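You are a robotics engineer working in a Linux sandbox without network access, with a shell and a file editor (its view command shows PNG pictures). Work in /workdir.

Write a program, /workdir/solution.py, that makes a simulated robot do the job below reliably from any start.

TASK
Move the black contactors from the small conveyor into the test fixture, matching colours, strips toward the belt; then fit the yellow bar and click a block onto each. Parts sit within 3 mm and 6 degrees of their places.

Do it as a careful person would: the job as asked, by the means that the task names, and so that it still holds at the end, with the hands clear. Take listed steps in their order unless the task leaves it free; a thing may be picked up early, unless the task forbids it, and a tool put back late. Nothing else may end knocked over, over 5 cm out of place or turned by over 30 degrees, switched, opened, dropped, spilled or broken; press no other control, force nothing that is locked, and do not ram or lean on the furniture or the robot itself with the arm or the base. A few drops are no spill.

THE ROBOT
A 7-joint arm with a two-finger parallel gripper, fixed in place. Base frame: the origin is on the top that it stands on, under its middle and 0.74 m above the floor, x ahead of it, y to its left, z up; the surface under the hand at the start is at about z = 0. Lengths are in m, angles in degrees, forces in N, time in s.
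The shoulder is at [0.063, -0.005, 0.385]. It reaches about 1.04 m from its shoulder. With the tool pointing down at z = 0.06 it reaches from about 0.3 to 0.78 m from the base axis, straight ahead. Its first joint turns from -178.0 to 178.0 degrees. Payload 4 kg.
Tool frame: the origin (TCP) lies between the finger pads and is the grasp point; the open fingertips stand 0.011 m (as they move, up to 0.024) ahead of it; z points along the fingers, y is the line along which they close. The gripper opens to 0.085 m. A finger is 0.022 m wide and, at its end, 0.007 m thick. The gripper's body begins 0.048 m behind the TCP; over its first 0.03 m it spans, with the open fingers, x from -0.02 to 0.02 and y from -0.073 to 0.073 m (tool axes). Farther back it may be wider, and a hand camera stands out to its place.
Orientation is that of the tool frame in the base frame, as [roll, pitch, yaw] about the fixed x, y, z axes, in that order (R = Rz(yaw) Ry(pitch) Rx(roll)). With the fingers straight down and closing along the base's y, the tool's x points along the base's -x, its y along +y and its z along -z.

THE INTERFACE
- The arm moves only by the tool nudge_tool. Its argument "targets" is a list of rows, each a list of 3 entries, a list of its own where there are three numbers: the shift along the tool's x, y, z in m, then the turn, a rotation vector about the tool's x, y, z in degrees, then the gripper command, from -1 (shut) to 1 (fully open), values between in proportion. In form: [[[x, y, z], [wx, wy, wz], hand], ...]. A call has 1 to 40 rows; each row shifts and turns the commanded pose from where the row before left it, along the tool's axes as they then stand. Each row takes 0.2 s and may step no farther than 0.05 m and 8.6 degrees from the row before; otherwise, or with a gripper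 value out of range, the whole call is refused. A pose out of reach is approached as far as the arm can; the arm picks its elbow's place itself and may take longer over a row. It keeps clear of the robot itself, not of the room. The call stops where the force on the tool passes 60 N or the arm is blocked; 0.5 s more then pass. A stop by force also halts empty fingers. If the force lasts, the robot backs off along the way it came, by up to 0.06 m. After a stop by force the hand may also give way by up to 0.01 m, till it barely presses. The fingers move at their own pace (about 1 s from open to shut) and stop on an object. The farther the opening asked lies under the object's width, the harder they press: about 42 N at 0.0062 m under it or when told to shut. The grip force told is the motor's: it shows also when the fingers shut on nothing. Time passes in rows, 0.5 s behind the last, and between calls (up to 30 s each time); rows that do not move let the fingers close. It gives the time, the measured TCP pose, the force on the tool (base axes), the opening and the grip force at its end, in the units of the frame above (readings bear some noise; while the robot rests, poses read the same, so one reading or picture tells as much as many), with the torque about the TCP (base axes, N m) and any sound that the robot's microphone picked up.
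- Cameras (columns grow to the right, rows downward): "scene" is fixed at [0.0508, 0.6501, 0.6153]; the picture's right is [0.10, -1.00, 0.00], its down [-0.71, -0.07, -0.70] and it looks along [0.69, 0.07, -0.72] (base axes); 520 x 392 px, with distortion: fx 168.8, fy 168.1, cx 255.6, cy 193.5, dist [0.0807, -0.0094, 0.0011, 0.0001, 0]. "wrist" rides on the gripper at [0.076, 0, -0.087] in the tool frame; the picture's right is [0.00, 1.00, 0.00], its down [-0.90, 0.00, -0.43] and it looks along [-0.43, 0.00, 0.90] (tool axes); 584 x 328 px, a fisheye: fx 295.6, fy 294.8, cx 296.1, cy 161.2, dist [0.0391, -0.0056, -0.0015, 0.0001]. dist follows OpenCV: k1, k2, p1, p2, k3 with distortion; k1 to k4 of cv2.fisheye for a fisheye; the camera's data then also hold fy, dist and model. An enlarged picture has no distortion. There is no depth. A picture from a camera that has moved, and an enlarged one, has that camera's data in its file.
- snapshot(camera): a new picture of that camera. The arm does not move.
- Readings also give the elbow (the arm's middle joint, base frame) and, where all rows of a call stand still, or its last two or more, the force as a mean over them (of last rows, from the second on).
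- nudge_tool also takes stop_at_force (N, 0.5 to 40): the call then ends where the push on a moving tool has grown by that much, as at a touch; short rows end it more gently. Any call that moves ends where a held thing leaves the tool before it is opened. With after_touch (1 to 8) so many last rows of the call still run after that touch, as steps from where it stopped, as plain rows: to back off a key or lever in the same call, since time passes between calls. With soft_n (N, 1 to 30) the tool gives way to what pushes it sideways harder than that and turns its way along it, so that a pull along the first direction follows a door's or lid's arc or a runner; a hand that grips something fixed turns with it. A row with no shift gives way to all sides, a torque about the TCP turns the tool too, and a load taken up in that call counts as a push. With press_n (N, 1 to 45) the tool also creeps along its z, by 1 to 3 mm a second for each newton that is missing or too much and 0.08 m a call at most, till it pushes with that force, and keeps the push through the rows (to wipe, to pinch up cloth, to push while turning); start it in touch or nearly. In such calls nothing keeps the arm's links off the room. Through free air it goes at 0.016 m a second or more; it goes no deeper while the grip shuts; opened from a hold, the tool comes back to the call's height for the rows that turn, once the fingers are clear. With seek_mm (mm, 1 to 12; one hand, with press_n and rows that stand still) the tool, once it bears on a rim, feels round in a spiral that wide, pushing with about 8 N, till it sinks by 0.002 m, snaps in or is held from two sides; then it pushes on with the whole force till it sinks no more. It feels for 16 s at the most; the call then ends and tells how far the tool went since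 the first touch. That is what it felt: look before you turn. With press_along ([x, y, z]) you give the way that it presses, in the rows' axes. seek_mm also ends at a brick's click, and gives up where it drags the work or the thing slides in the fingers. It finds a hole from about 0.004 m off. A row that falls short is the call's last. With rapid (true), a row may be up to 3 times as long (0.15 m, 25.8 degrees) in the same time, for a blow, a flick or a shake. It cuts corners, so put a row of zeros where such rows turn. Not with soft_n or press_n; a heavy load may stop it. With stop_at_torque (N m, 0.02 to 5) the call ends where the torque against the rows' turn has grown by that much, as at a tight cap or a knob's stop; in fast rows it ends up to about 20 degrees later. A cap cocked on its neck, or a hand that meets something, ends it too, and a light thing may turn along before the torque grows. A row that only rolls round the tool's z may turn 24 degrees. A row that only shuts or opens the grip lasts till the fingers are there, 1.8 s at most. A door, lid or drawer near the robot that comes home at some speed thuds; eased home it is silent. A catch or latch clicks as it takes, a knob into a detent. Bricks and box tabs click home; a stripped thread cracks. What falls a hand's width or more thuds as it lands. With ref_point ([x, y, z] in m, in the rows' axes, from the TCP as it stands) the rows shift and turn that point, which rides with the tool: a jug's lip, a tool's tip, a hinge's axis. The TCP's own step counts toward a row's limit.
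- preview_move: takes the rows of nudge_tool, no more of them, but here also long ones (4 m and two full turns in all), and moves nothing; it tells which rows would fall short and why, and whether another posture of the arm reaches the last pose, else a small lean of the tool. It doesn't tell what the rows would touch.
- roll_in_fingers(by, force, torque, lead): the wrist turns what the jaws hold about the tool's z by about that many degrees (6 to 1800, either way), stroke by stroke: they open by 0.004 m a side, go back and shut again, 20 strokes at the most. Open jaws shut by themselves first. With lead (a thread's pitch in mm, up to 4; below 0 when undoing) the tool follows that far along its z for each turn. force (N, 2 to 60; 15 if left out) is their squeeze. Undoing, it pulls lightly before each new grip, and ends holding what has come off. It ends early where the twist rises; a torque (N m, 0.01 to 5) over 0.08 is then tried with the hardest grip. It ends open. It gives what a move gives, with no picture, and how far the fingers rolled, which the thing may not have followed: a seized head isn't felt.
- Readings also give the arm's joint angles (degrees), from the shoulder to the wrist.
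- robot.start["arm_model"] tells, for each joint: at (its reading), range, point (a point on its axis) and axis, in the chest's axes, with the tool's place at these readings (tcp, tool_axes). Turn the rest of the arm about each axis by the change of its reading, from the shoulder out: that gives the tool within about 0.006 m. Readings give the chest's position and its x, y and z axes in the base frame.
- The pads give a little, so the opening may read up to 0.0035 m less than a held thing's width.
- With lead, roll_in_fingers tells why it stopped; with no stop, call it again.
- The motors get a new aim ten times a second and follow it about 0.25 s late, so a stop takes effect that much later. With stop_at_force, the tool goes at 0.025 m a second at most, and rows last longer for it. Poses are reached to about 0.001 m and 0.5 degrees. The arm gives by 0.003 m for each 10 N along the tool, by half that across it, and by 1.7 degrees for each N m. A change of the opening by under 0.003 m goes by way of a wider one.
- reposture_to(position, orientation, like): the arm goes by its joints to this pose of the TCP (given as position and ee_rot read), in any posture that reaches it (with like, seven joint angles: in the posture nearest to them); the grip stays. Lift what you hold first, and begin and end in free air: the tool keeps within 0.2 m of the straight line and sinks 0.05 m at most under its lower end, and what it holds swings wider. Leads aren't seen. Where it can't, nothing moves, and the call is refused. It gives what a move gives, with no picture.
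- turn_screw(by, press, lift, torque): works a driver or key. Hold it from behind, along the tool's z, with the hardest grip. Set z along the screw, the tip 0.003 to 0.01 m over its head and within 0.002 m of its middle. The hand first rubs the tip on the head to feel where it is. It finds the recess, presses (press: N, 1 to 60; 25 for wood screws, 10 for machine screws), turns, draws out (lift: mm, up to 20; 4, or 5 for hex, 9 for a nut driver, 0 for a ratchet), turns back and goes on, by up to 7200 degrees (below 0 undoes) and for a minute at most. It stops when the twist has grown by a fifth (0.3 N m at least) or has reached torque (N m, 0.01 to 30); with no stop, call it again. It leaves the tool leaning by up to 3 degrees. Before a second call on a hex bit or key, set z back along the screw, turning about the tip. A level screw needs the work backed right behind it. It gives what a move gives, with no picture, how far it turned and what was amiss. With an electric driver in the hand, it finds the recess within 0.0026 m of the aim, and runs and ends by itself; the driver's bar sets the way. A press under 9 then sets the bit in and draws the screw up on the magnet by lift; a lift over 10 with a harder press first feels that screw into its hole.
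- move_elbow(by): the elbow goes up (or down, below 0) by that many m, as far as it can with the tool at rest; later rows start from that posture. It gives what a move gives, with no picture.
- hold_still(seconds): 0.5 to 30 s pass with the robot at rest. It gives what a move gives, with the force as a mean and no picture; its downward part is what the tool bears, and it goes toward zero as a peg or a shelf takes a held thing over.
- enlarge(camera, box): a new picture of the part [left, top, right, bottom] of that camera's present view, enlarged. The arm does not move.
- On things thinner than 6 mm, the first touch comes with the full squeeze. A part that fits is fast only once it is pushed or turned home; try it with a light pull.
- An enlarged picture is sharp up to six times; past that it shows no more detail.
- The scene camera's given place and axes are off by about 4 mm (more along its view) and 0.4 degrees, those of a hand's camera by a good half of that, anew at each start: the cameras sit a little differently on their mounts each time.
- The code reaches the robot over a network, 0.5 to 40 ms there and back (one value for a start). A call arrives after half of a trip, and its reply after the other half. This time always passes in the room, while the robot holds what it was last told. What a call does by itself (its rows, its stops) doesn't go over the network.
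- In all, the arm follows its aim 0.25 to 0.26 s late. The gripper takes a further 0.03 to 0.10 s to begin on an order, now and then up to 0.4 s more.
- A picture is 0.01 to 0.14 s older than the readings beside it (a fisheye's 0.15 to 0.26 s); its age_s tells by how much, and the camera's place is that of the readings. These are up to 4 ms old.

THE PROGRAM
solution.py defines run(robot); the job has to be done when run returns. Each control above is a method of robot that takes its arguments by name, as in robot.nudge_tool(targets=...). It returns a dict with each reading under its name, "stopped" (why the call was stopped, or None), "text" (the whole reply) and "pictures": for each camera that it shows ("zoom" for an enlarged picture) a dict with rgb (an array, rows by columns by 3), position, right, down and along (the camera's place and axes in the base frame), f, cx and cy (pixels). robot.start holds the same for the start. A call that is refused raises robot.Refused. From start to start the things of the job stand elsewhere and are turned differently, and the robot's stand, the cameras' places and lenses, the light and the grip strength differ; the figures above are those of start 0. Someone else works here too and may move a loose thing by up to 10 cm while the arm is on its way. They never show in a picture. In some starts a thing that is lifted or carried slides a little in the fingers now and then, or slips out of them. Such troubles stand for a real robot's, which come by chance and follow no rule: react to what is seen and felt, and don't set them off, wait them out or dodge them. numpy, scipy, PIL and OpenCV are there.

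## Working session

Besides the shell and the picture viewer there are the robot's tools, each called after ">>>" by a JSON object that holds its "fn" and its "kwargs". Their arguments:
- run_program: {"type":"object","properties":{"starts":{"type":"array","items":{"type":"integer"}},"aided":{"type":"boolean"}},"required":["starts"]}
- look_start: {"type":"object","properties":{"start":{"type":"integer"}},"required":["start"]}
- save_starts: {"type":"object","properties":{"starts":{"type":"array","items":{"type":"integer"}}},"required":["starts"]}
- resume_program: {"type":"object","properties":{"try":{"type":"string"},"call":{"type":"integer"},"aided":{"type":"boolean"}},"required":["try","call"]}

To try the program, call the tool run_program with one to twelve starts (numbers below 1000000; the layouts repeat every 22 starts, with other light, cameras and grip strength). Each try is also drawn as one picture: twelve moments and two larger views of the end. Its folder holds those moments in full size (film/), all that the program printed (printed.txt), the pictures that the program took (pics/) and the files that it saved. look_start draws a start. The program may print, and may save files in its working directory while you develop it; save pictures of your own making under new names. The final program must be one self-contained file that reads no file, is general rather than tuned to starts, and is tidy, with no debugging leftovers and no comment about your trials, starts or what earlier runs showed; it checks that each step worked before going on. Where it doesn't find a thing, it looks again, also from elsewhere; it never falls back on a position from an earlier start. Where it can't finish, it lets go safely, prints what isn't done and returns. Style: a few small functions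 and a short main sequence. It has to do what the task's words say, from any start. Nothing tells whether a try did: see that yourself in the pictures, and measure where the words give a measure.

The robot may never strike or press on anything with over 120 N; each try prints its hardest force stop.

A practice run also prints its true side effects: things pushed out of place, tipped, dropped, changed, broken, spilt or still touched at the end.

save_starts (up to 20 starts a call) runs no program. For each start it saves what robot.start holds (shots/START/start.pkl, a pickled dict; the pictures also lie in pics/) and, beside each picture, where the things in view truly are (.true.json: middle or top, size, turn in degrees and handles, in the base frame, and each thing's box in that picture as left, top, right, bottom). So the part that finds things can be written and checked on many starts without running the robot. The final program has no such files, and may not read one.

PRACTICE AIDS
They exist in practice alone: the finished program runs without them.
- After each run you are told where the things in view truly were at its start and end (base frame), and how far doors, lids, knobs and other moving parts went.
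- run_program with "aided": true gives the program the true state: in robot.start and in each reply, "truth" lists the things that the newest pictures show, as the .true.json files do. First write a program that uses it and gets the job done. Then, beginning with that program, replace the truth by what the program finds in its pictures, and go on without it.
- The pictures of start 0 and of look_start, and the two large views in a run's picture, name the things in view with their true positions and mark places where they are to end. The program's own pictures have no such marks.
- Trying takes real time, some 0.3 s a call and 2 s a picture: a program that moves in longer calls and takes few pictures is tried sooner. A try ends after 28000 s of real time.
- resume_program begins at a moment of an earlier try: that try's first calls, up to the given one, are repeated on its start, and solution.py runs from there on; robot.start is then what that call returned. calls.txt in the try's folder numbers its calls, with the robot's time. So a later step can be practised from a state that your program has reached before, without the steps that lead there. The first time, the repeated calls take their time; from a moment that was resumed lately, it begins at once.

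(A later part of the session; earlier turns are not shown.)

View /workdir/dev/m_scene0.png

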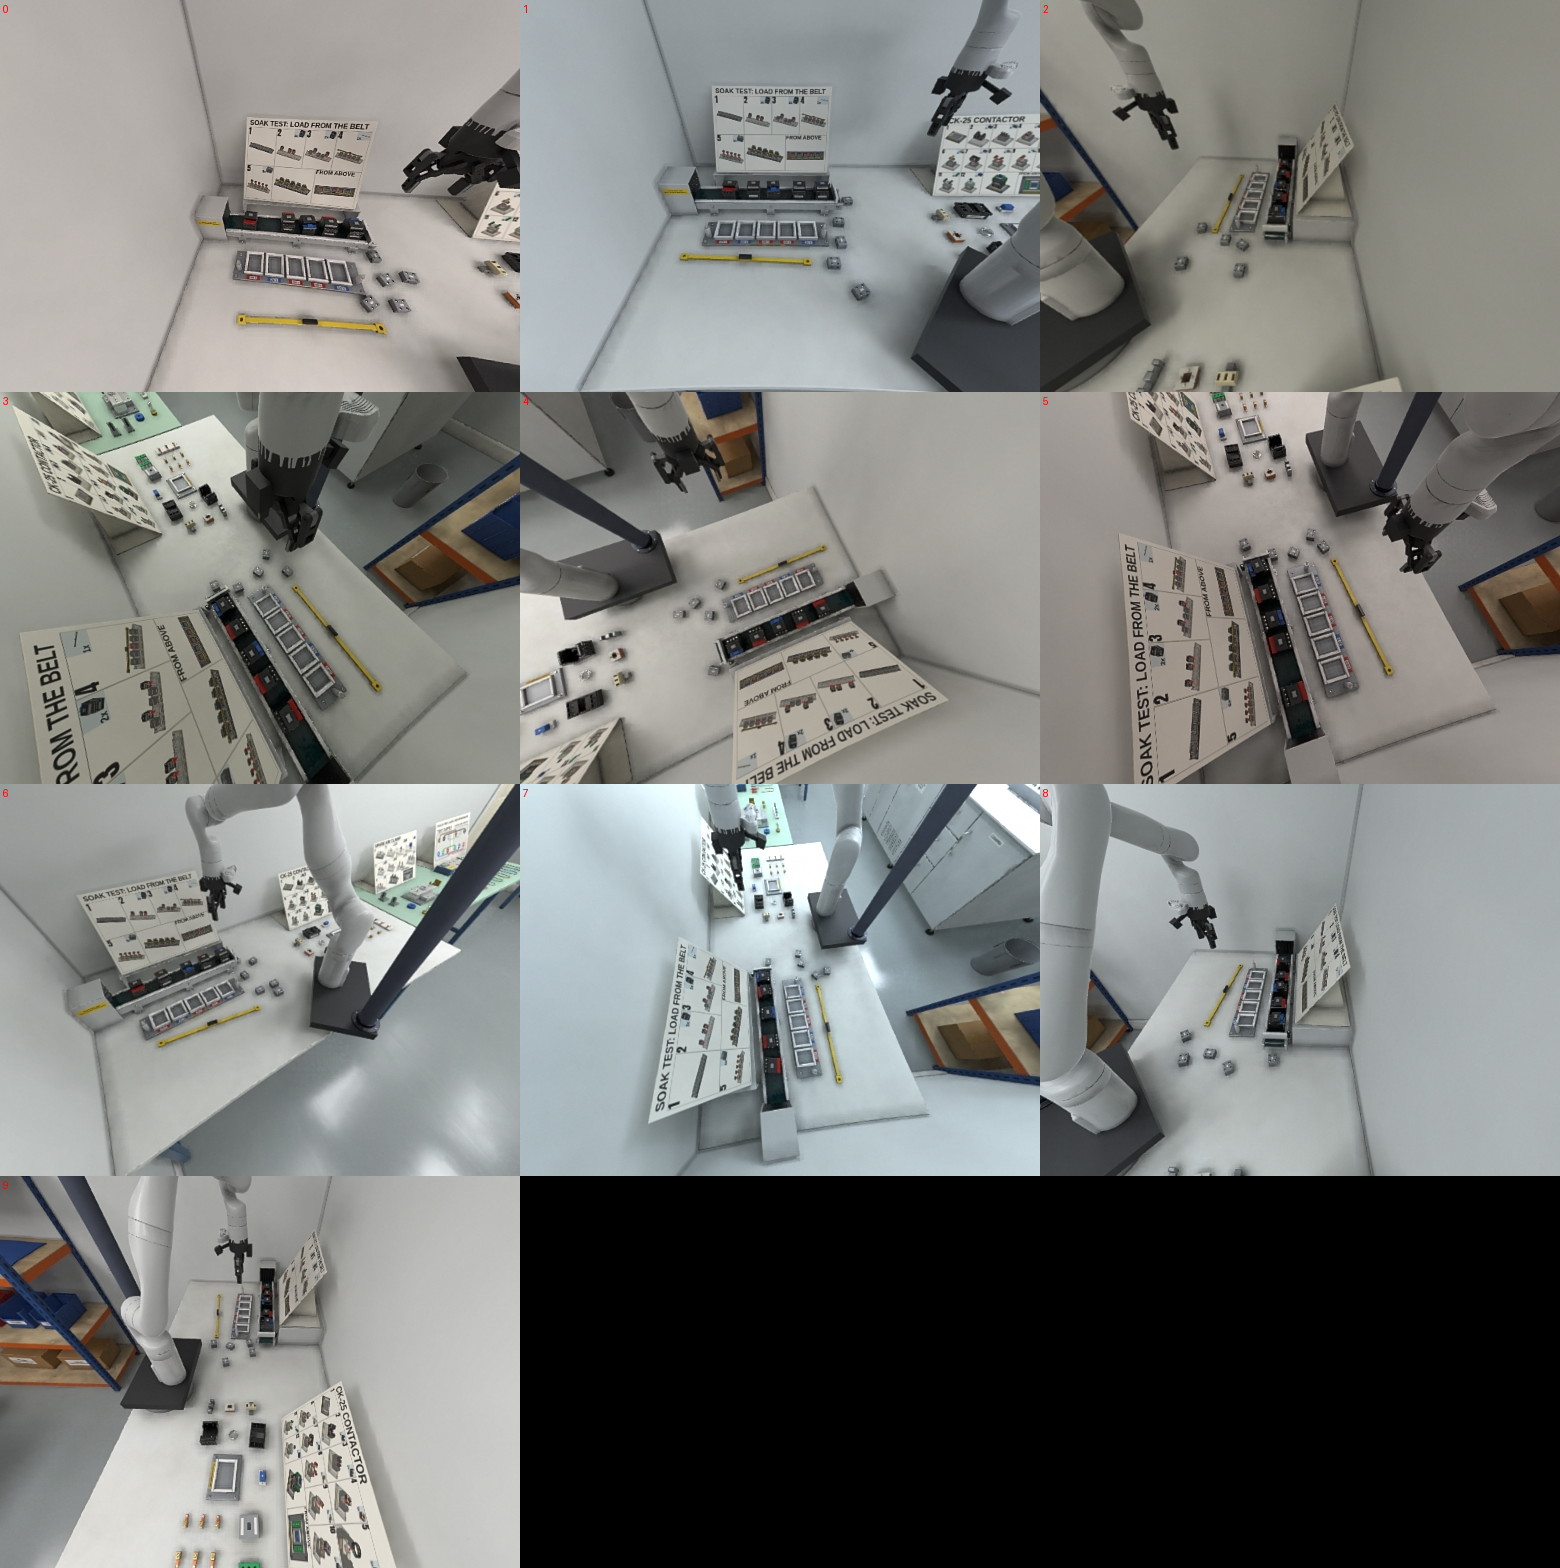

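View /workdir/dev/m_scene1.png

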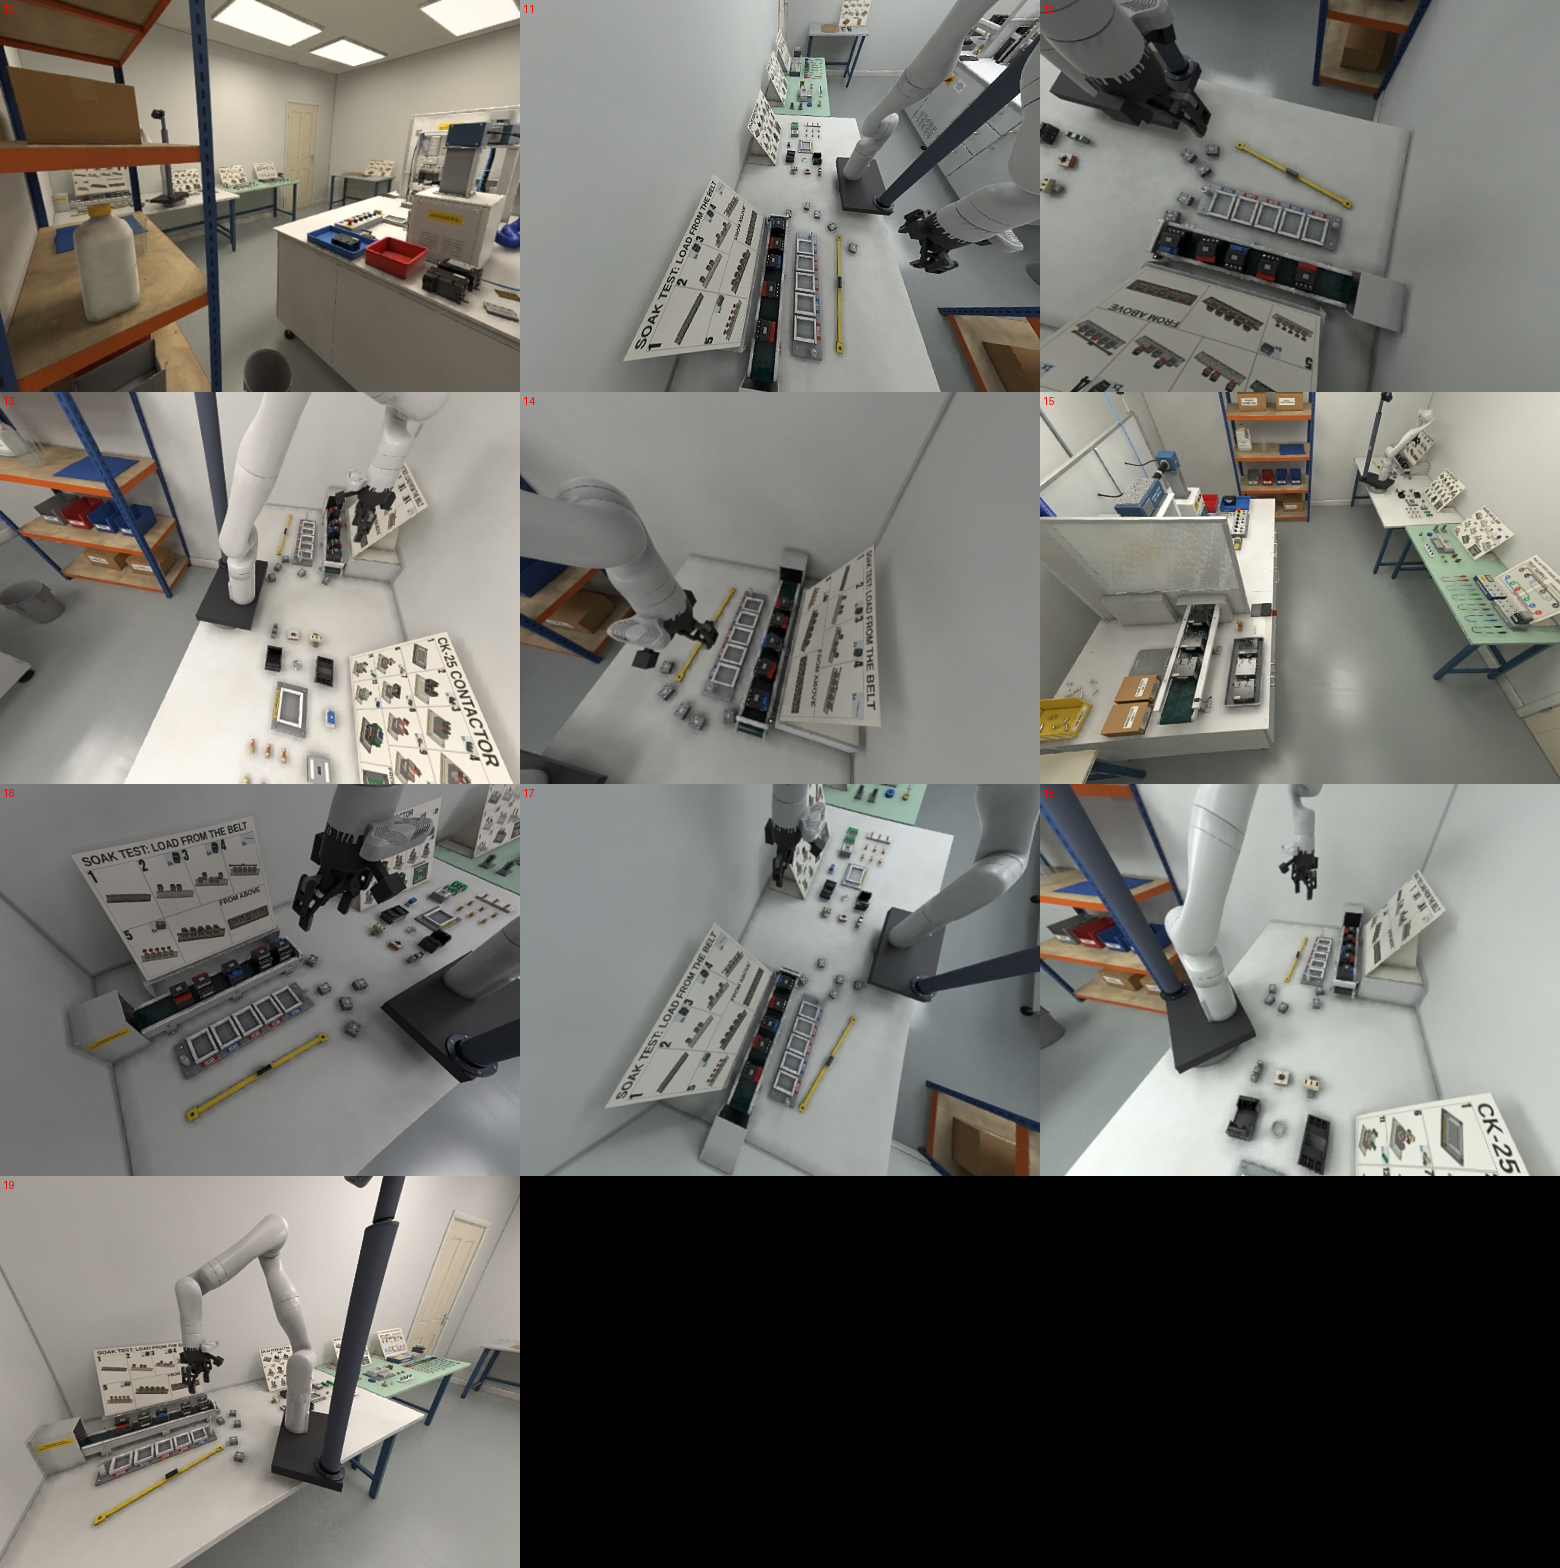

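View /workdir/dev/m_wrist1.png

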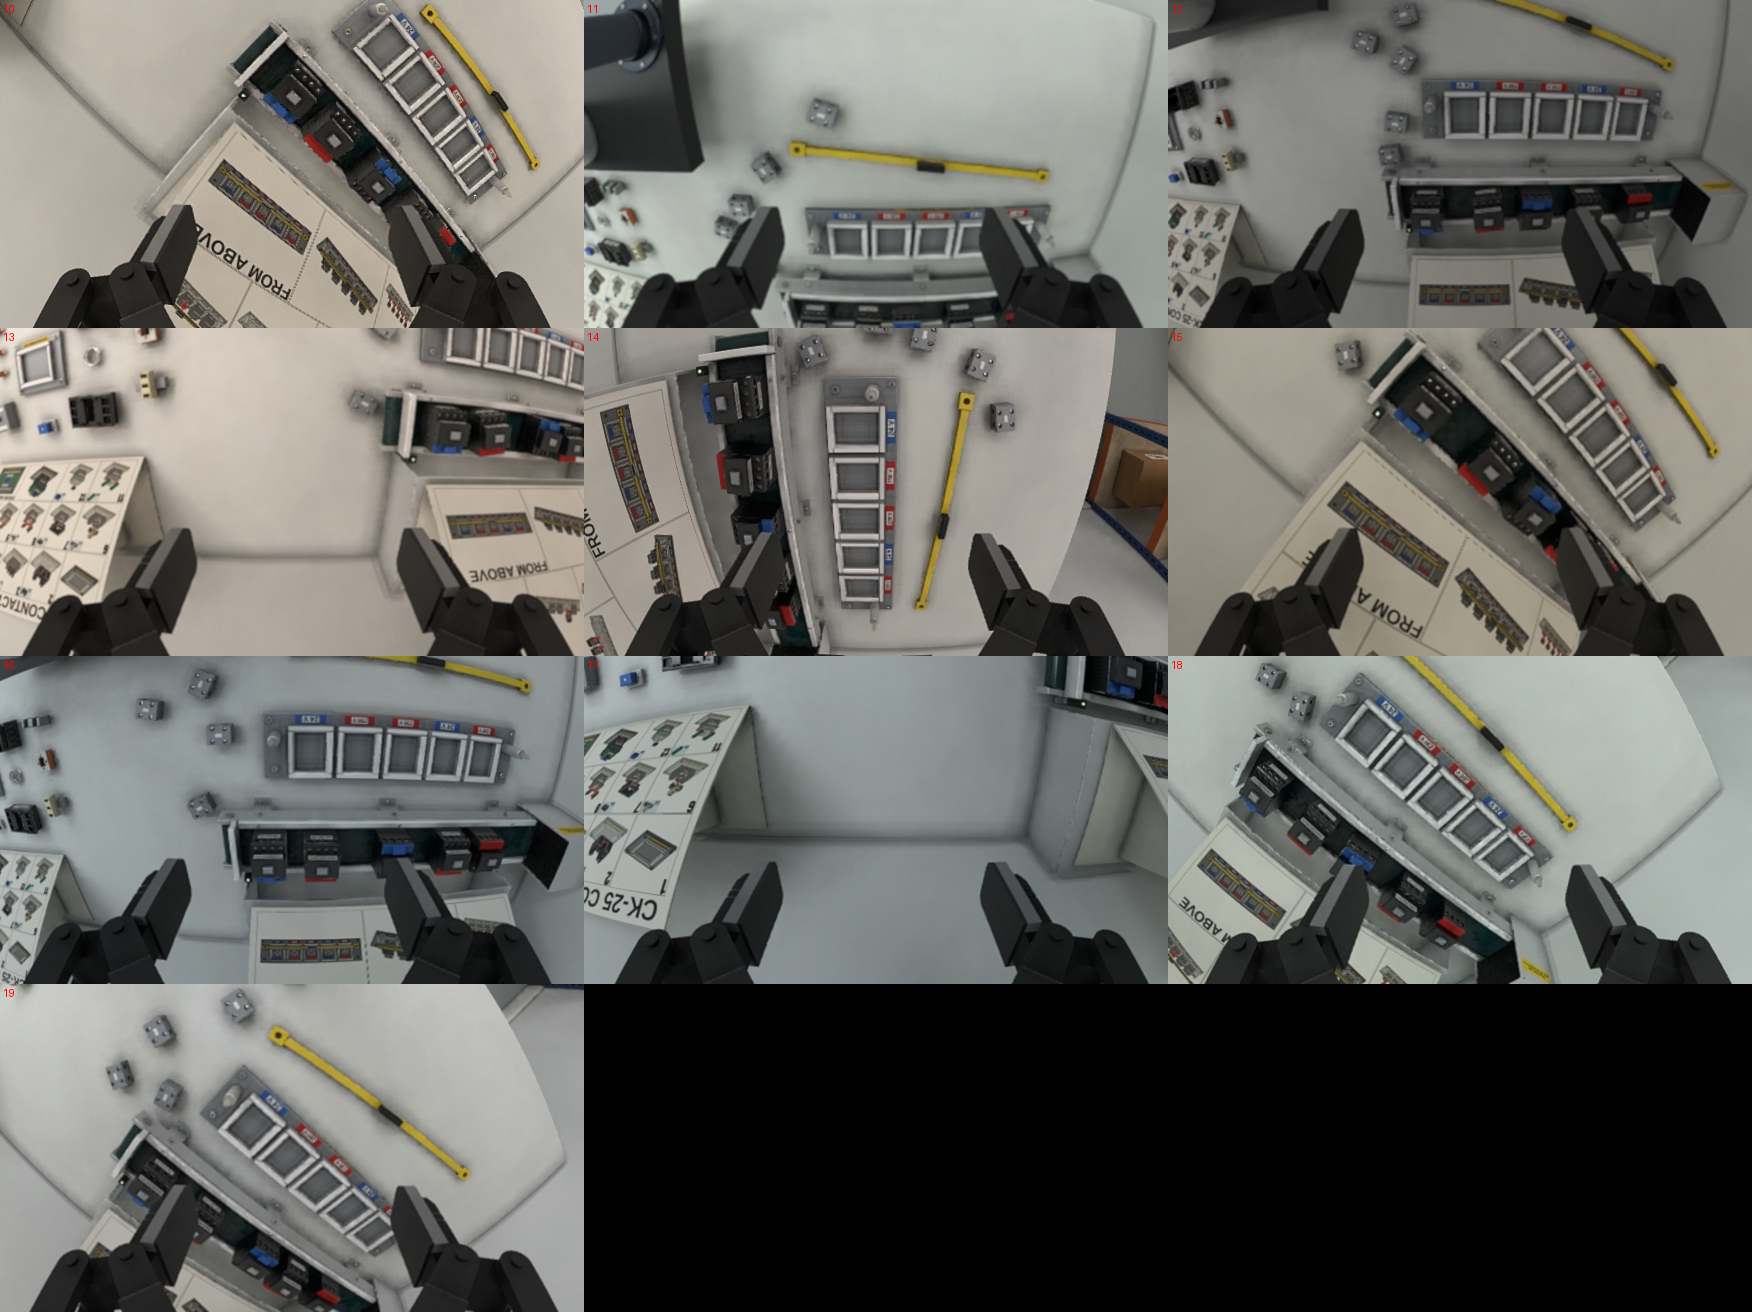

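```bash
cd /workdir; cat > dev/lib0.py <<'E'
import numpy as np, pickle, time
from scipy.spatial.transform import Rotation as Rot
from PIL import Image
class Arm:
    def __init__(s, robot):
        s.r=robot; s.last=robot.start; s.grip=1.0
        s.p=np.array(robot.start['position'],float); s.R=Rot.from_euler('xyz',robot.start['ee_rot'],degrees=True).as_matrix()
    def meas(s):
        return np.array(s.last['position'],float), Rot.from_euler('xyz',s.last['ee_rot'],degrees=True).as_matrix()
    def go(s,p,R=None,grip=None,step=0.045,still=0,**kw):
        p0,R0=s.meas(); p=np.array(p,float); R=R0 if R is None else R
        if grip is not None: s.grip=grip
        rv=Rot.from_matrix(R0.T@R).as_rotvec()
        n=int(max(1,np.ceil(np.linalg.norm(p-p0)/step),np.ceil(np.degrees(np.linalg.norm(rv))/8.0)))
        rows=[];Rc=R0
        for i in range(n):
            rows.append([(Rc.T@(p-p0)/n).tolist(),np.degrees(rv/n).tolist(),s.grip]); Rc=Rc@Rot.from_rotvec(rv/n).as_matrix()
        rows+= [[[0,0,0],[0,0,0],s.grip]]*still
        for k in range(0,len(rows),40):
            s.last=s.r.nudge_tool(targets=rows[k:k+40],**kw)
        return s.last
def down(yaw,pitch=0):
    """fingers down; yaw = heading in which the camera looks; pitch>0 tips the tool so that the camera looks more steeply down"""
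    return Rot.from_euler('z',yaw,degrees=True).as_matrix()@np.diag([-1.,1,-1])@Rot.from_euler('y',pitch,degrees=True).as_matrix()
def save(name,pic):
    Image.fromarray(pic['rgb']).save(name+'.png'); pickle.dump(pic,open(name+'.pkl','wb'))
E
cat dev/lib0.py > solution.py; cat >> solution.py <<'E'
def run(robot):
    a=Arm(robot)
    r=robot.enlarge(camera='scene',box=[240,112,382,215]); print(r['text']); print({k:v for k,v in r['pictures']['zoom'].items() if k!='rgb'}, r['pictures']['zoom']['rgb'].shape)
    for b in ([243,125,315,170],[310,125,382,170],[243,160,315,205],[305,165,377,210]):
        robot.enlarge(camera='scene',box=b)
    r=a.go([0.33,0.5,0.30],down(0)); print(r['text'], r.keys(), r['pictures'].keys())
    r=robot.snapshot(camera='wrist'); print(r['text'])
    r=a.go([0.36,0.5,0.33],down(0,-35)); print(r['text'])
    r=robot.snapshot(camera='wrist')
    for b in ([100,60,296,200],[296,60,492,200],[200,0,400,110]):
        r=robot.enlarge(camera='wrist',box=b); print({k:v for k,v in r['pictures']['zoom'].items() if k!='rgb'}, r['pictures']['zoom']['rgb'].shape)
    for y in (0.36,0.45,0.54,0.63):
        r=a.go([0.31,y,0.16],down(0)); print(r['text'])
        r=robot.snapshot(camera='wrist')
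        r=robot.enlarge(camera='wrist',box=[170,20,420,200])
    r=a.go([0.3,0.4,0.2],down(0))
    r=a.go([0.23,0.33,0.08],down(0))
    r=robot.snapshot(camera='wrist')
    r=robot.enlarge(camera='wrist',box=[170,20,420,200])
E
```

```text
(no output)
```

>>> {"fn": "run_program", "kwargs": {"starts": [0], "aided": true}}

```text
start 0: the program ran to its end; ended at 12 s after 28 calls; force stops 0; side effects: none; picture: runs/003_start0/film.png
truly, at the start (base frame, m): low volt contactor middle [0.42, 0.341, 0.091], turned -89.0 degrees; mini contactor middle [0.42, 0.423, 0.091], turned -91.0 degrees; low volt contactor middle [0.421, 0.496, 0.091], turned 96.0 degrees; mini contactor middle [0.424, 0.567, 0.091], turned -89.0 degrees; mini contactor middle [0.419, 0.705, 0.091], turned 87.0 degrees; clamping bar middle [0.147, 0.511, 0.013], turned -86.0 degrees; auxiliary block middle [0.213, 0.33, 0.012], turned -56.0 degrees; auxiliary block middle [0.219, 0.249, 0.012], turned -83.0 degrees; auxiliary block middle [0.36, 0.262, 0.012], turned 9.0 degrees; auxiliary block middle [0.303, 0.181, 0.012], turned -93.0 degrees; auxiliary block middle [0.286, 0.255, 0.012], turned -67.0 degrees; leaflet middle [0.587, 0.531, 0.243], turned -92.0 degrees
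truly, at the end (base frame, m): low volt contactor middle [0.42, 0.341, 0.091], turned -89.0 degrees; mini contactor middle [0.42, 0.423, 0.091], turned -91.0 degrees; low volt contactor middle [0.421, 0.496, 0.091], turned 96.0 degrees; mini contactor middle [0.424, 0.567, 0.091], turned -89.0 degrees; mini contactor middle [0.419, 0.705, 0.091], turned 87.0 degrees; clamping bar middle [0.147, 0.511, 0.013], turned -86.0 degrees; auxiliary block middle [0.213, 0.33, 0.012], turned -56.0 degrees; auxiliary block middle [0.219, 0.249, 0.012], turned -83.0 degrees; auxiliary block middle [0.36, 0.262, 0.012], turned 9.0 degrees; auxiliary block middle [0.303, 0.181, 0.012], turned -93.0 degrees; auxiliary block middle [0.286, 0.255, 0.012], turned -67.0 degrees; magnet core middle [0.205, -0.082, 0.015], turned -94.0 degrees; leaflet middle [0.587, 0.531, 0.243], turned -92.0 degrees; copper coil middle [0.28, -0.082, 0.012], turned -85.0 degrees; contact carrier middle [0.365, -0.082, 0.017], turned -88.0 degrees
0], [0.0, 0.0, 1.0]]
{'position': array([0.2494, 0.4991, 0.3582]), 'right': array([ 1.6e-03,  1.0e+00, -1.0e-04]), 'down': array([ 4.934e-01, -8.000e-04,  8.698e-01]), 'along': array([ 0.8698, -0.0014, -0.4934]), 'f': 731.1, 'cx': 584.1, 'cy': 387.2, 'age_s': 0.236} (584, 584, 3)
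{'position': array([0.2494, 0.4992, 0.3582]), 'right': array([ 1.6e-03,  1.0e+00, -1.0e-04]), 'down': array([ 4.933e-01, -7.000e-04,  8.698e-01]), 'along': array([ 0.8698, -0.0014, -0.4933]), 'f': 731.1, 'cx': 0.1, 'cy': 387.2, 'age_s': 0.233} (584, 584, 3)
{'position': array([0.2493, 0.4992, 0.3582]), 'right': array([ 1.5e-03,  1.0e+00, -2.0e-04]), 'down': array([ 4.933e-01, -7.000e-04,  8.698e-01]), 'along': array([ 0.8698, -0.0014, -0.4933]), 'f': 755.1, 'cx': 279.5, 'cy': 594.6, 'age_s': 0.253} (584, 584, 3)
time: 5.2
position: [0.3101, 0.3622, 0.1576]
ee_rot: [179.6, 0.0, -179.9]
wrist_force: [0.2, 0.6, 0.7]
ft_torque: [-0.05, 0.02, 0.01]
finger_gap: 0.0853
gripper_force: 0.1
joint angles: [44.9, 38.2, -14.9, 106.4, 15.0, 36.9, 111.4]
elbow: [0.2456, 0.1787, 0.7152]
joints allow a turn about the tool's z of: [360.0, -110.0]
chest position: [-0.0, 0.0001, 0.385]
chest axes: [[1.0, 0.0, 0.0], [0.0, 1.0, 0.0], [0.0, 0.0, 1.0]]
time: 6.1
position: [0.3114, 0.449, 0.1603]
ee_rot: [-179.7, -0.1, -180.0]
wrist_force: [0.8, 0.7, -0.4]
ft_torque: [-0.02, -0.03, -0.03]
finger_gap: 0.0853
gripper_force: 0.1
joint angles: [52.3, 44.9, -13.9, 90.0, 13.5, 47.1, 108.4]
elbow: [0.2448, 0.2313, 0.6818]
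joints allow a turn about the tool's z of: [340.0, -100.0]
chest position: [-0.0, 0.0001, 0.385]
chest axes: [[1.0, 0.0, 0.0], [0.0, 1.0, 0.0], [0.0, 0.0, 1.0]]
time: 7.3
position: [0.3063, 0.5381, 0.1609]
ee_rot: [-179.7, -0.1, -180.0]
wrist_force: [0.0, -0.1, 0.3]
ft_torque: [0.01, 0.0, -0.01]
finger_gap: 0.0853
gripper_force: 0.1
joint angles: [58.2, 53.1, -14.3, 71.2, 13.6, 57.6, 105.7]
elbow: [0.2404, 0.282, 0.6398]
joints allow a turn about the tool's z of: [330.0, -90.0]
chest position: [-0.0, 0.0001, 0.385]
chest axes: [[1.0, 0.0, 0.0], [0.0, 1.0, 0.0], [0.0, 0.0, 1.0]]
time: 8.4
position: [0.3115, 0.6334, 0.1593]
ee_rot: [179.6, 0.3, 180.0]
wrist_force: [0.0, 0.3, -0.9]
ft_torque: [-0.02, -0.05, 0.01]
finger_gap: 0.0853
gripper_force: 0.2
joint angles: [63.9, 65.5, -14.2, 42.9, 13.7, 72.3, 106.0]
elbow: [0.2325, 0.3384, 0.5587]
joints allow a turn about the tool's z of: [300.0, -80.0]
chest position: [-0.0, 0.0001, 0.385]
chest axes: [[1.0, 0.0, 0.0], [0.0, 1.0, 0.0], [0.0, 0.0, 1.0]]
```

```bash
cd /workdir; ls runs/003_start0 runs/003_start0/pics; cat runs/003_start0/calls.txt | cut -c1-200; head -40 runs/003_start0/printed.txt
```

```text
runs/003_start0:
calls.txt
film
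film.png
pics
printed.txt
solution.py

runs/003_start0/pics:
000_scene.json
000_scene.png
000_wrist.json
000_wrist.png
001_zoom.json
001_zoom.png
002_zoom.json
002_zoom.png
003_zoom.json
003_zoom.png
004_zoom.json
004_zoom.png
005_zoom.json
005_zoom.png
007_wrist.json
007_wrist.png
009_wrist.json
009_wrist.png
010_zoom.json
010_zoom.png
011_zoom.json
011_zoom.png
012_zoom.json
012_zoom.png
015_wrist.json
015_wrist.png
016_zoom.json
016_zoom.png
018_wrist.json
018_wrist.png
019_zoom.json
019_zoom.png
021_wrist.json
021_wrist.png
022_zoom.json
022_zoom.png
024_wrist.json
024_wrist.png
025_zoom.json
025_zoom.png
029_wrist.json
029_wrist.png
030_zoom.json
030_zoom.png
1 0.1 s enlarge
2 0.1 s enlarge
3 0.1 s enlarge
4 0.1 s enlarge
5 0.1 s enlarge
6 1.9 s nudge_tool
7 1.9 s snapshot
8 3.4 s nudge_tool
9 3.4 s snapshot
10 3.4 s enlarge
11 3.4 s enlarge
12 3.5 s enlarge
13 5.2 s nudge_tool
14 5.2 s snapshot
15 5.2 s enlarge
16 6.1 s nudge_tool
17 6.1 s snapshot
18 6.1 s enlarge
19 7.3 s nudge_tool
20 7.3 s snapshot
21 7.3 s enlarge
22 8.4 s nudge_tool
23 8.4 s snapshot
24 8.4 s enlarge
25 10.4 s nudge_tool
26 11.8 s nudge_tool
27 11.8 s snapshot
28 11.8 s enlarge
3.79 times; it has an f, cx and cy of its own
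{'position': array([0.0508, 0.6501, 0.6153]), 'right': array([ 0.0988, -0.9951,  0.    ]), 'down': array([-0.7128, -0.0708, -0.6978]), 'along': array([ 0.6944,  0.0689, -0.7163]), 'f': 640.3, 'cx': 59.1, 'cy': 307.6, 'age_s': 0.097} (392, 520, 3)
time: 1.9
position: [0.3283, 0.5005, 0.3018]
ee_rot: [-179.8, 0.0, -180.0]
wrist_force: [0.0, -0.1, 0.0]
ft_torque: [-0.06, 0.03, -0.01]
finger_gap: 0.0853
gripper_force: 0.0
joint angles: [55.5, 40.7, -12.4, 67.7, 8.5, 72.7, 112.5]
elbow: [0.2226, 0.2218, 0.7027]
joints allow a turn about the tool's z of: [330.0, -90.0]
chest position: [-0.0, 0.0001, 0.385]
chest axes: [[1.0, 0.0001, 0.0], [-0.0001, 1.0, 0.0], [0.0, 0.0, 1.0]] dict_keys(['stopped', 'text', 'time', 'position', 'ee_rot', 'wrist_force', 'ft_torque', 'finger_gap', 'gripper_force', 'joint angles', 'elbow', "joints allow a turn about the tool's z of", 'chest position', 'chest axes', 'truth', 'pictures']) dict_keys([])
taken
time: 3.4
position: [0.3616, 0.4992, 0.3296]
ee_rot: [180.0, 35.0, 179.9]
wrist_force: [0.7, -1.5, 1.0]
ft_torque: [0.01, 0.02, 0.01]
finger_gap: 0.0853
gripper_force: 0.0
joint angles: [77.6, 34.3, 2.9, 83.9, 38.6, 58.5, 84.8]
elbow: [0.1145, 0.2347, 0.7319]
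joints allow a turn about the tool's z of: [330.0, -100.0]
chest position: [-0.0, 0.0001, 0.385]
chest axes: [[1.0, 0.0, 0.0], [0.0, 1.0, 0.0], [0.0, 0.0, 1.0]]
{'position': array([0.2494, 0.4991, 0.3582]), 'right': array([ 1.6e-03,  1.0e+00, -1.0e-04]), 'down': array([ 4.934e-01, -8.000e-04,  8.698e-01]), 'along': array([ 0.8698, -0.0014, -0.4934]), 'f': 731.1, 'cx': 584.1, 'cy': 387.2, 'age_s': 0.236} (584, 584, 3)
{'position': array([0.2494, 0.4992, 0.3582]), 'right': array([ 1.6e-03,  1.0e+00, -1.0e-04]), 'down': array([ 4.933e-01, -7.000e-04,  8.698e-01]), 'along': array([ 0.8698, -0.0014, -0.4933]), 'f': 731.1, 'cx': 0.1, 'cy': 387.2, 'age_s': 0.233} (584, 584, 3)
{'position': array([0.2493, 0.4992, 0.3582]), 'right': array([ 1.5e-03,  1.0e+00, -2.0e-04]), 'down': array([ 4.933e-01, -7.000e-04,  8.698e-01]), 'along': array([ 0.8698, -0.0014, -0.4933]), 'f': 755.1, 'cx': 279.5, 'cy': 594.6, 'age_s': 0.253} (584, 584, 3)
time: 5.2
position: [0.3101, 0.3622, 0.1576]
ee_rot: [179.6, 0.0, -179.9]
wrist_force: [0.2, 0.6, 0.7]
ft_torque: [-0.05, 0.02, 0.01]
finger_gap: 0.0853
gripper_force: 0.1
joint angles: [44.9, 38.2, -14.9, 106.4, 15.0, 36.9, 111.4]
elbow: [0.2456, 0.1787, 0.7152]
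joints allow a turn about the tool's z of: [360.0, -110.0]
```

```bash
cd /workdir; cat > dev/m.py <<'E'
import sys
from PIL import Image, ImageDraw
out,cols,scale=sys.argv[1],int(sys.argv[2]),float(sys.argv[3])
ims=[]
for f in sys.argv[4:]:
    im=Image.open(f).convert('RGB')
    if scale!=1: im=im.resize((int(im.width*scale),int(im.height*scale)),Image.LANCZOS)
    ImageDraw.Draw(im).text((3,3),f[-34:],fill=(255,0,255)); ims.append(im)
w=max(i.width for i in ims);h=max(i.height for i in ims)
M=Image.new('RGB',(w*cols,h*((len(ims)+cols-1)//cols)))
for k,im in enumerate(ims): M.paste(im,((k%cols)*w,(k//cols)*h))
M.save(out)
E
P=runs/003_start0/pics; python3 dev/m.py dev/a.png 3 1 $P/00[1-5]_zoom.png $P/009_wrist.png; python3 dev/m.py dev/b.png 3 1 $P/016_zoom.png $P/019_zoom.png $P/025_zoom.png $P/030_zoom.png $P/015_wrist.png $P/024_wrist.png;  python3 dev/m.py dev/c.png 2 1.3 $P/01[01]_zoom.png
```

```text
(no output)
```

View /workdir/dev/a.png

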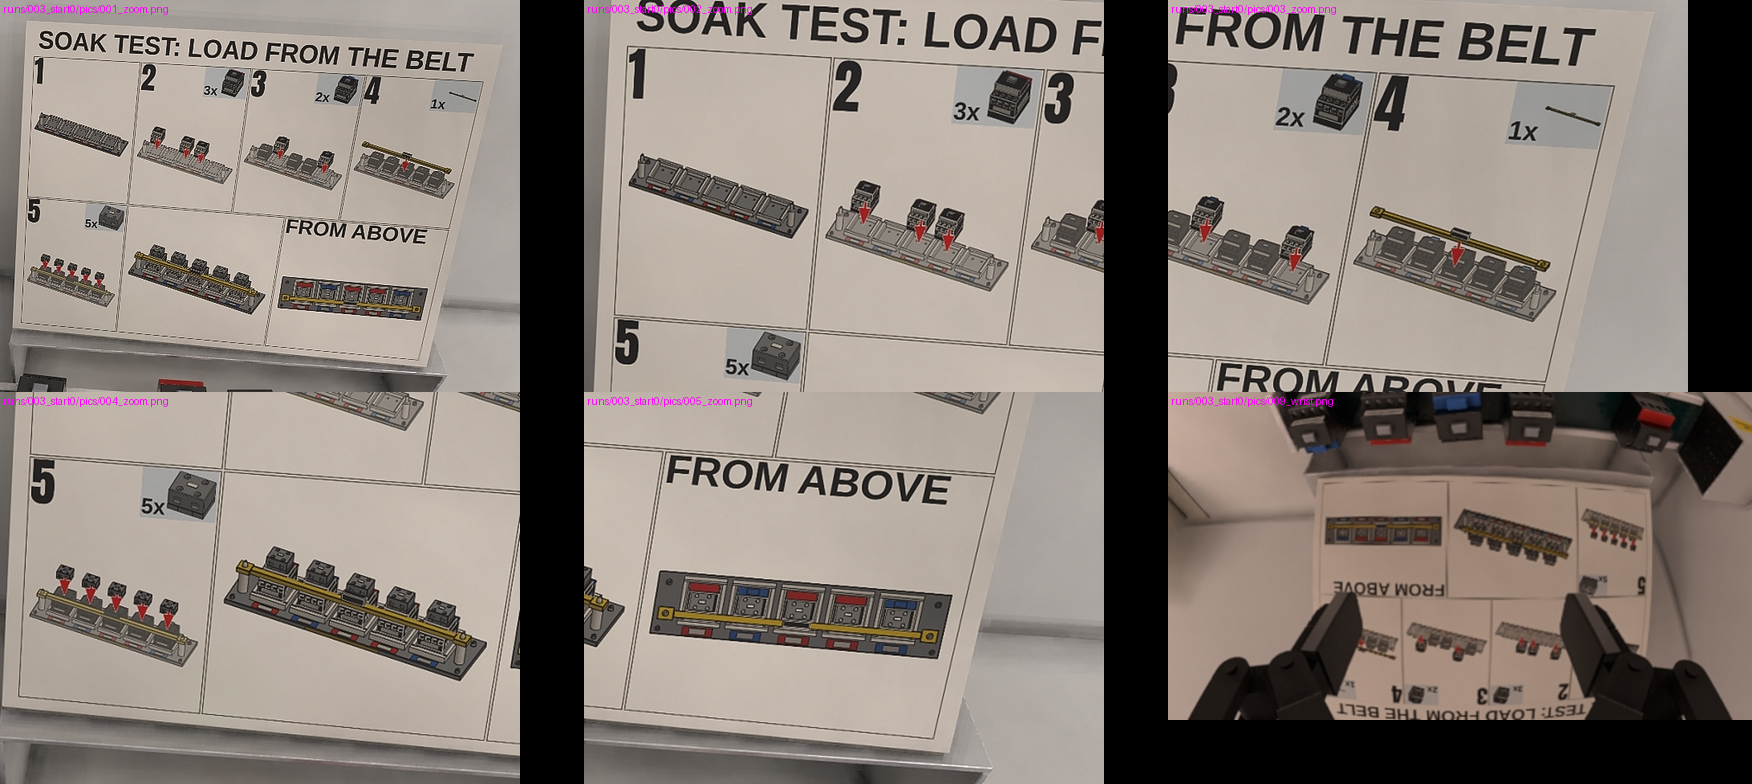

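View /workdir/dev/b.png

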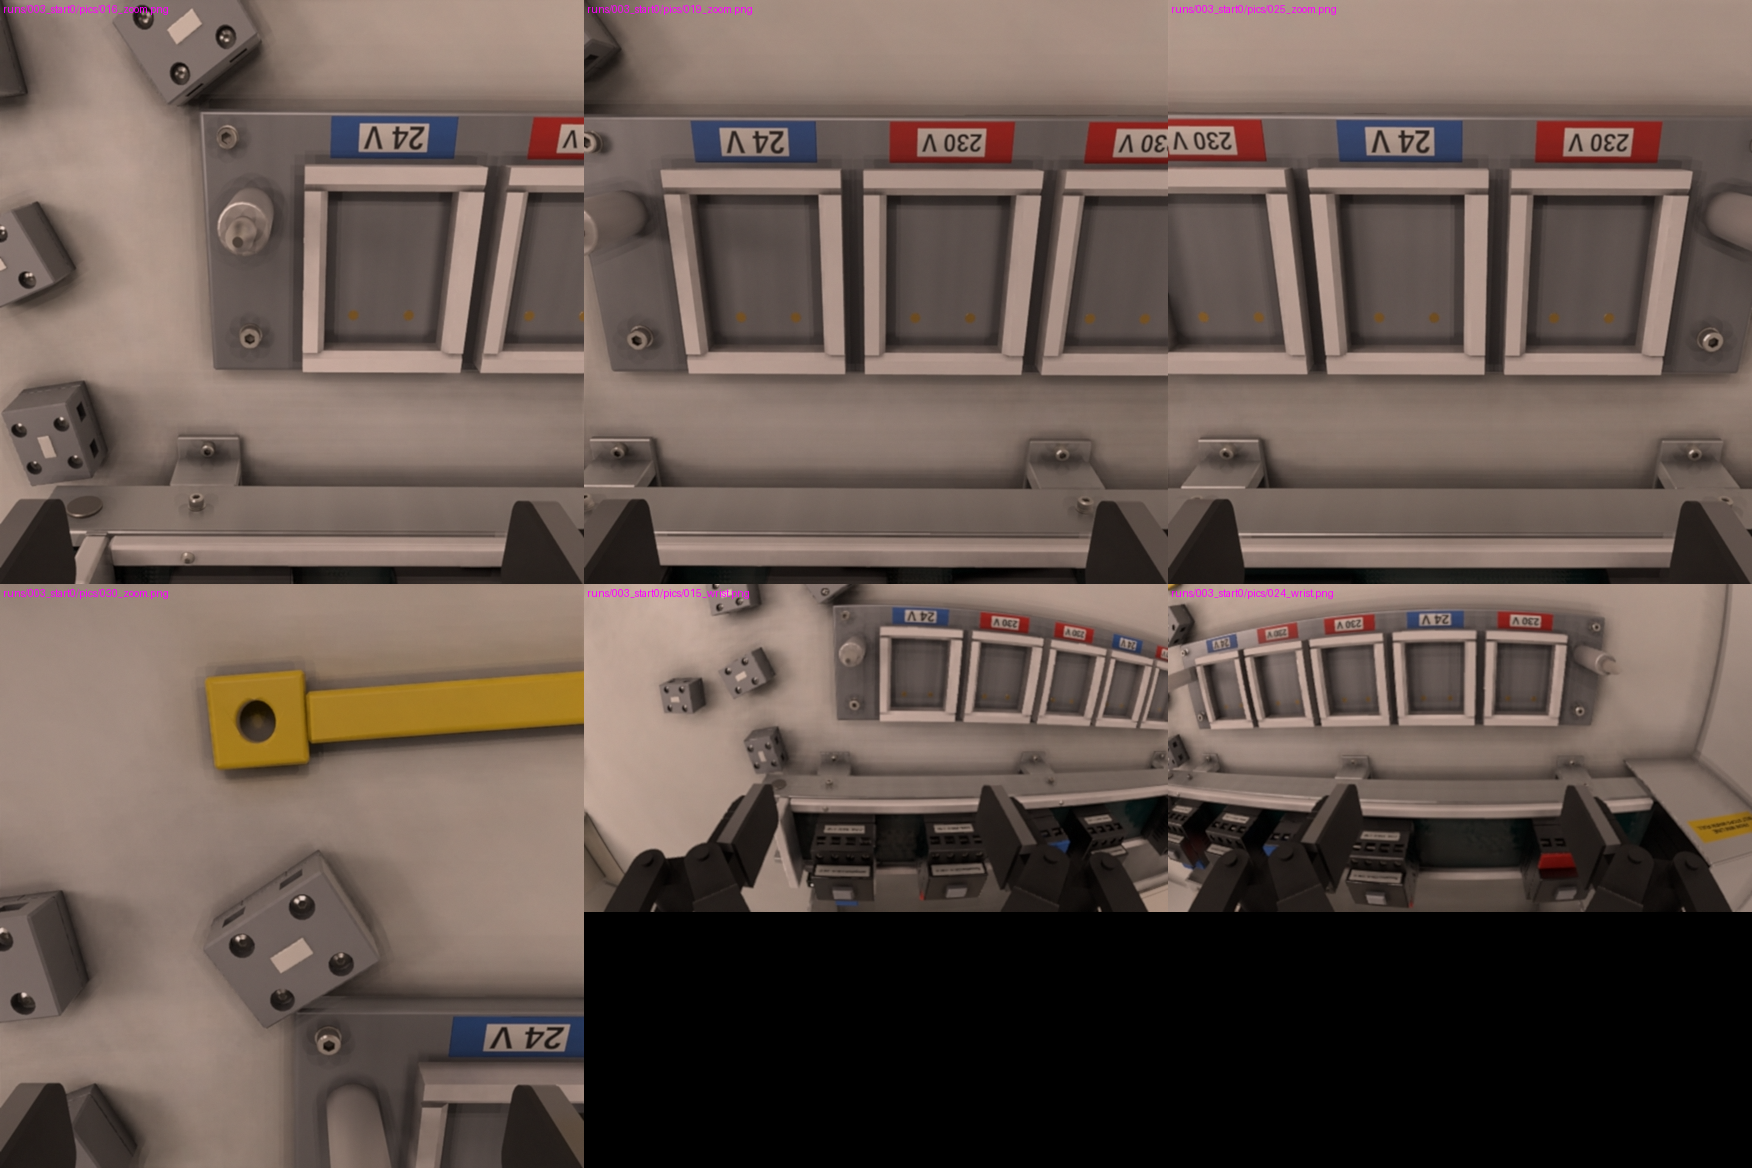

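View /workdir/runs/003_start0/film.png

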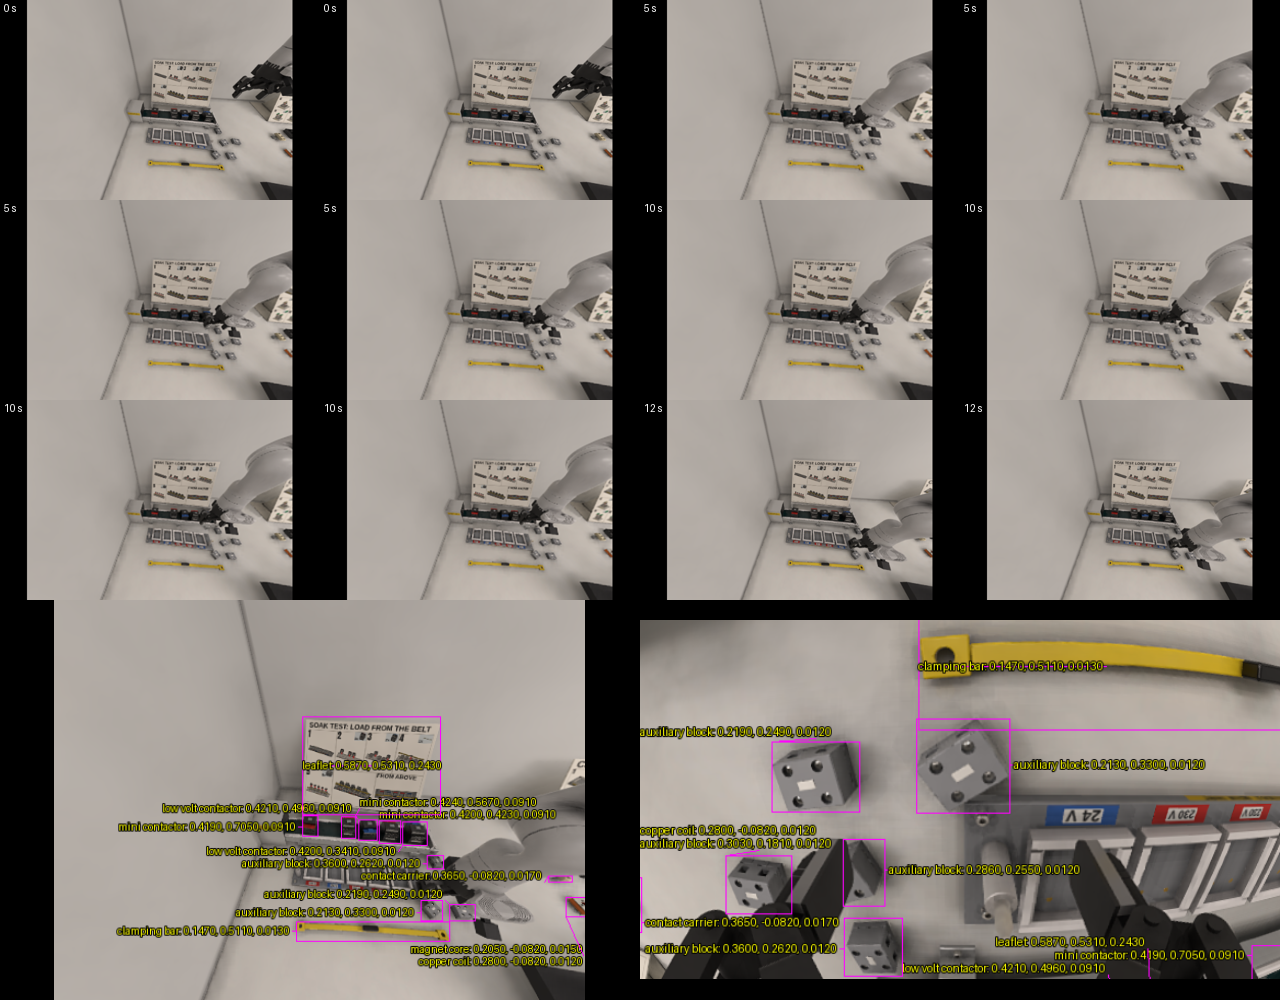

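```bash
cd /workdir; cat dev/lib0.py > solution.py; cat >> solution.py <<'E'
def proj(pic,P):
    import cv2
    Rm=np.array([pic['right'],pic['down'],pic['along']]); q=Rm@(np.array(P)-pic['position'])
    K=np.array([[pic['f'],0,pic['cx']],[0,pic['fy'],pic['cy']],[0,0,1]])
    return cv2.fisheye.distortPoints(np.array([[q[:2]/q[2]]]),K,np.array(pic['dist']))[0,0]
def zoom(robot,P,half,name):
    pic=robot.snapshot(camera='wrist')['pictures']['wrist']
    u,v=proj(pic,P)
    box=[int(max(0,u-half)),int(max(0,v-half)),int(min(584,u+half)),int(min(328,v+half))]
    z=robot.enlarge(camera='wrist',box=box)['pictures']['zoom']; save(name,z); print(name,box,z['f'],z['rgb'].shape)
def run(robot):
    a=Arm(robot)
    a.go([0.33,0.5,0.30],down(0))
    a.go([0.33,0.68,0.16],down(0,-10),still=2)
    zoom(robot,[0.38,0.86,0.14],50,'hood')
    zoom(robot,[0.419,0.705,0.1],60,'c5side')
    zoom(robot,[0.28,0.70,0.04],50,'post2')
    a.go([0.33,0.423,0.19],down(0,0),still=2)
    zoom(robot,[0.42,0.423,0.1],50,'c2side')
    a.go([0.44,0.423,0.19],down(0,0),still=2)
    zoom(robot,[0.42,0.423,0.11],55,'c2top')
    a.go([0.44,0.341,0.19],down(0,0),still=2)
    zoom(robot,[0.42,0.341,0.11],75,'c1top')
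    a.go([0.44,0.496,0.19],down(0,0),still=2)
    zoom(robot,[0.42,0.496,0.11],55,'c3top')
    a.go([0.42,0.26,0.19],down(0,0),still=2)
    a.go([0.42,0.26,0.19],down(90,0),still=2)
    zoom(robot,[0.42,0.341,0.11],75,'c1end')
    a.go([0.28,0.26,0.12],down(90,-10),still=2)
    zoom(robot,[0.27,0.34,0.04],55,'post1')
    a.go([0.28,0.26,0.15],down(0,0),still=2)
    a.go([0.22,0.35,0.10],down(0,-30),still=2)
    zoom(robot,[0.27,0.34,0.04],55,'post1b')
    a.go([0.13,0.51,0.10],down(0,0),still=2)
    zoom(robot,[0.147,0.511,0.02],60,'barmid')
    a.go([0.12,0.35,0.08],down(0,-20),still=2)
    zoom(robot,[0.16,0.32,0.01],60,'barend')
    r=robot.hold_still(seconds=20); print(r['text'])
E
```

```text
(no output)
```

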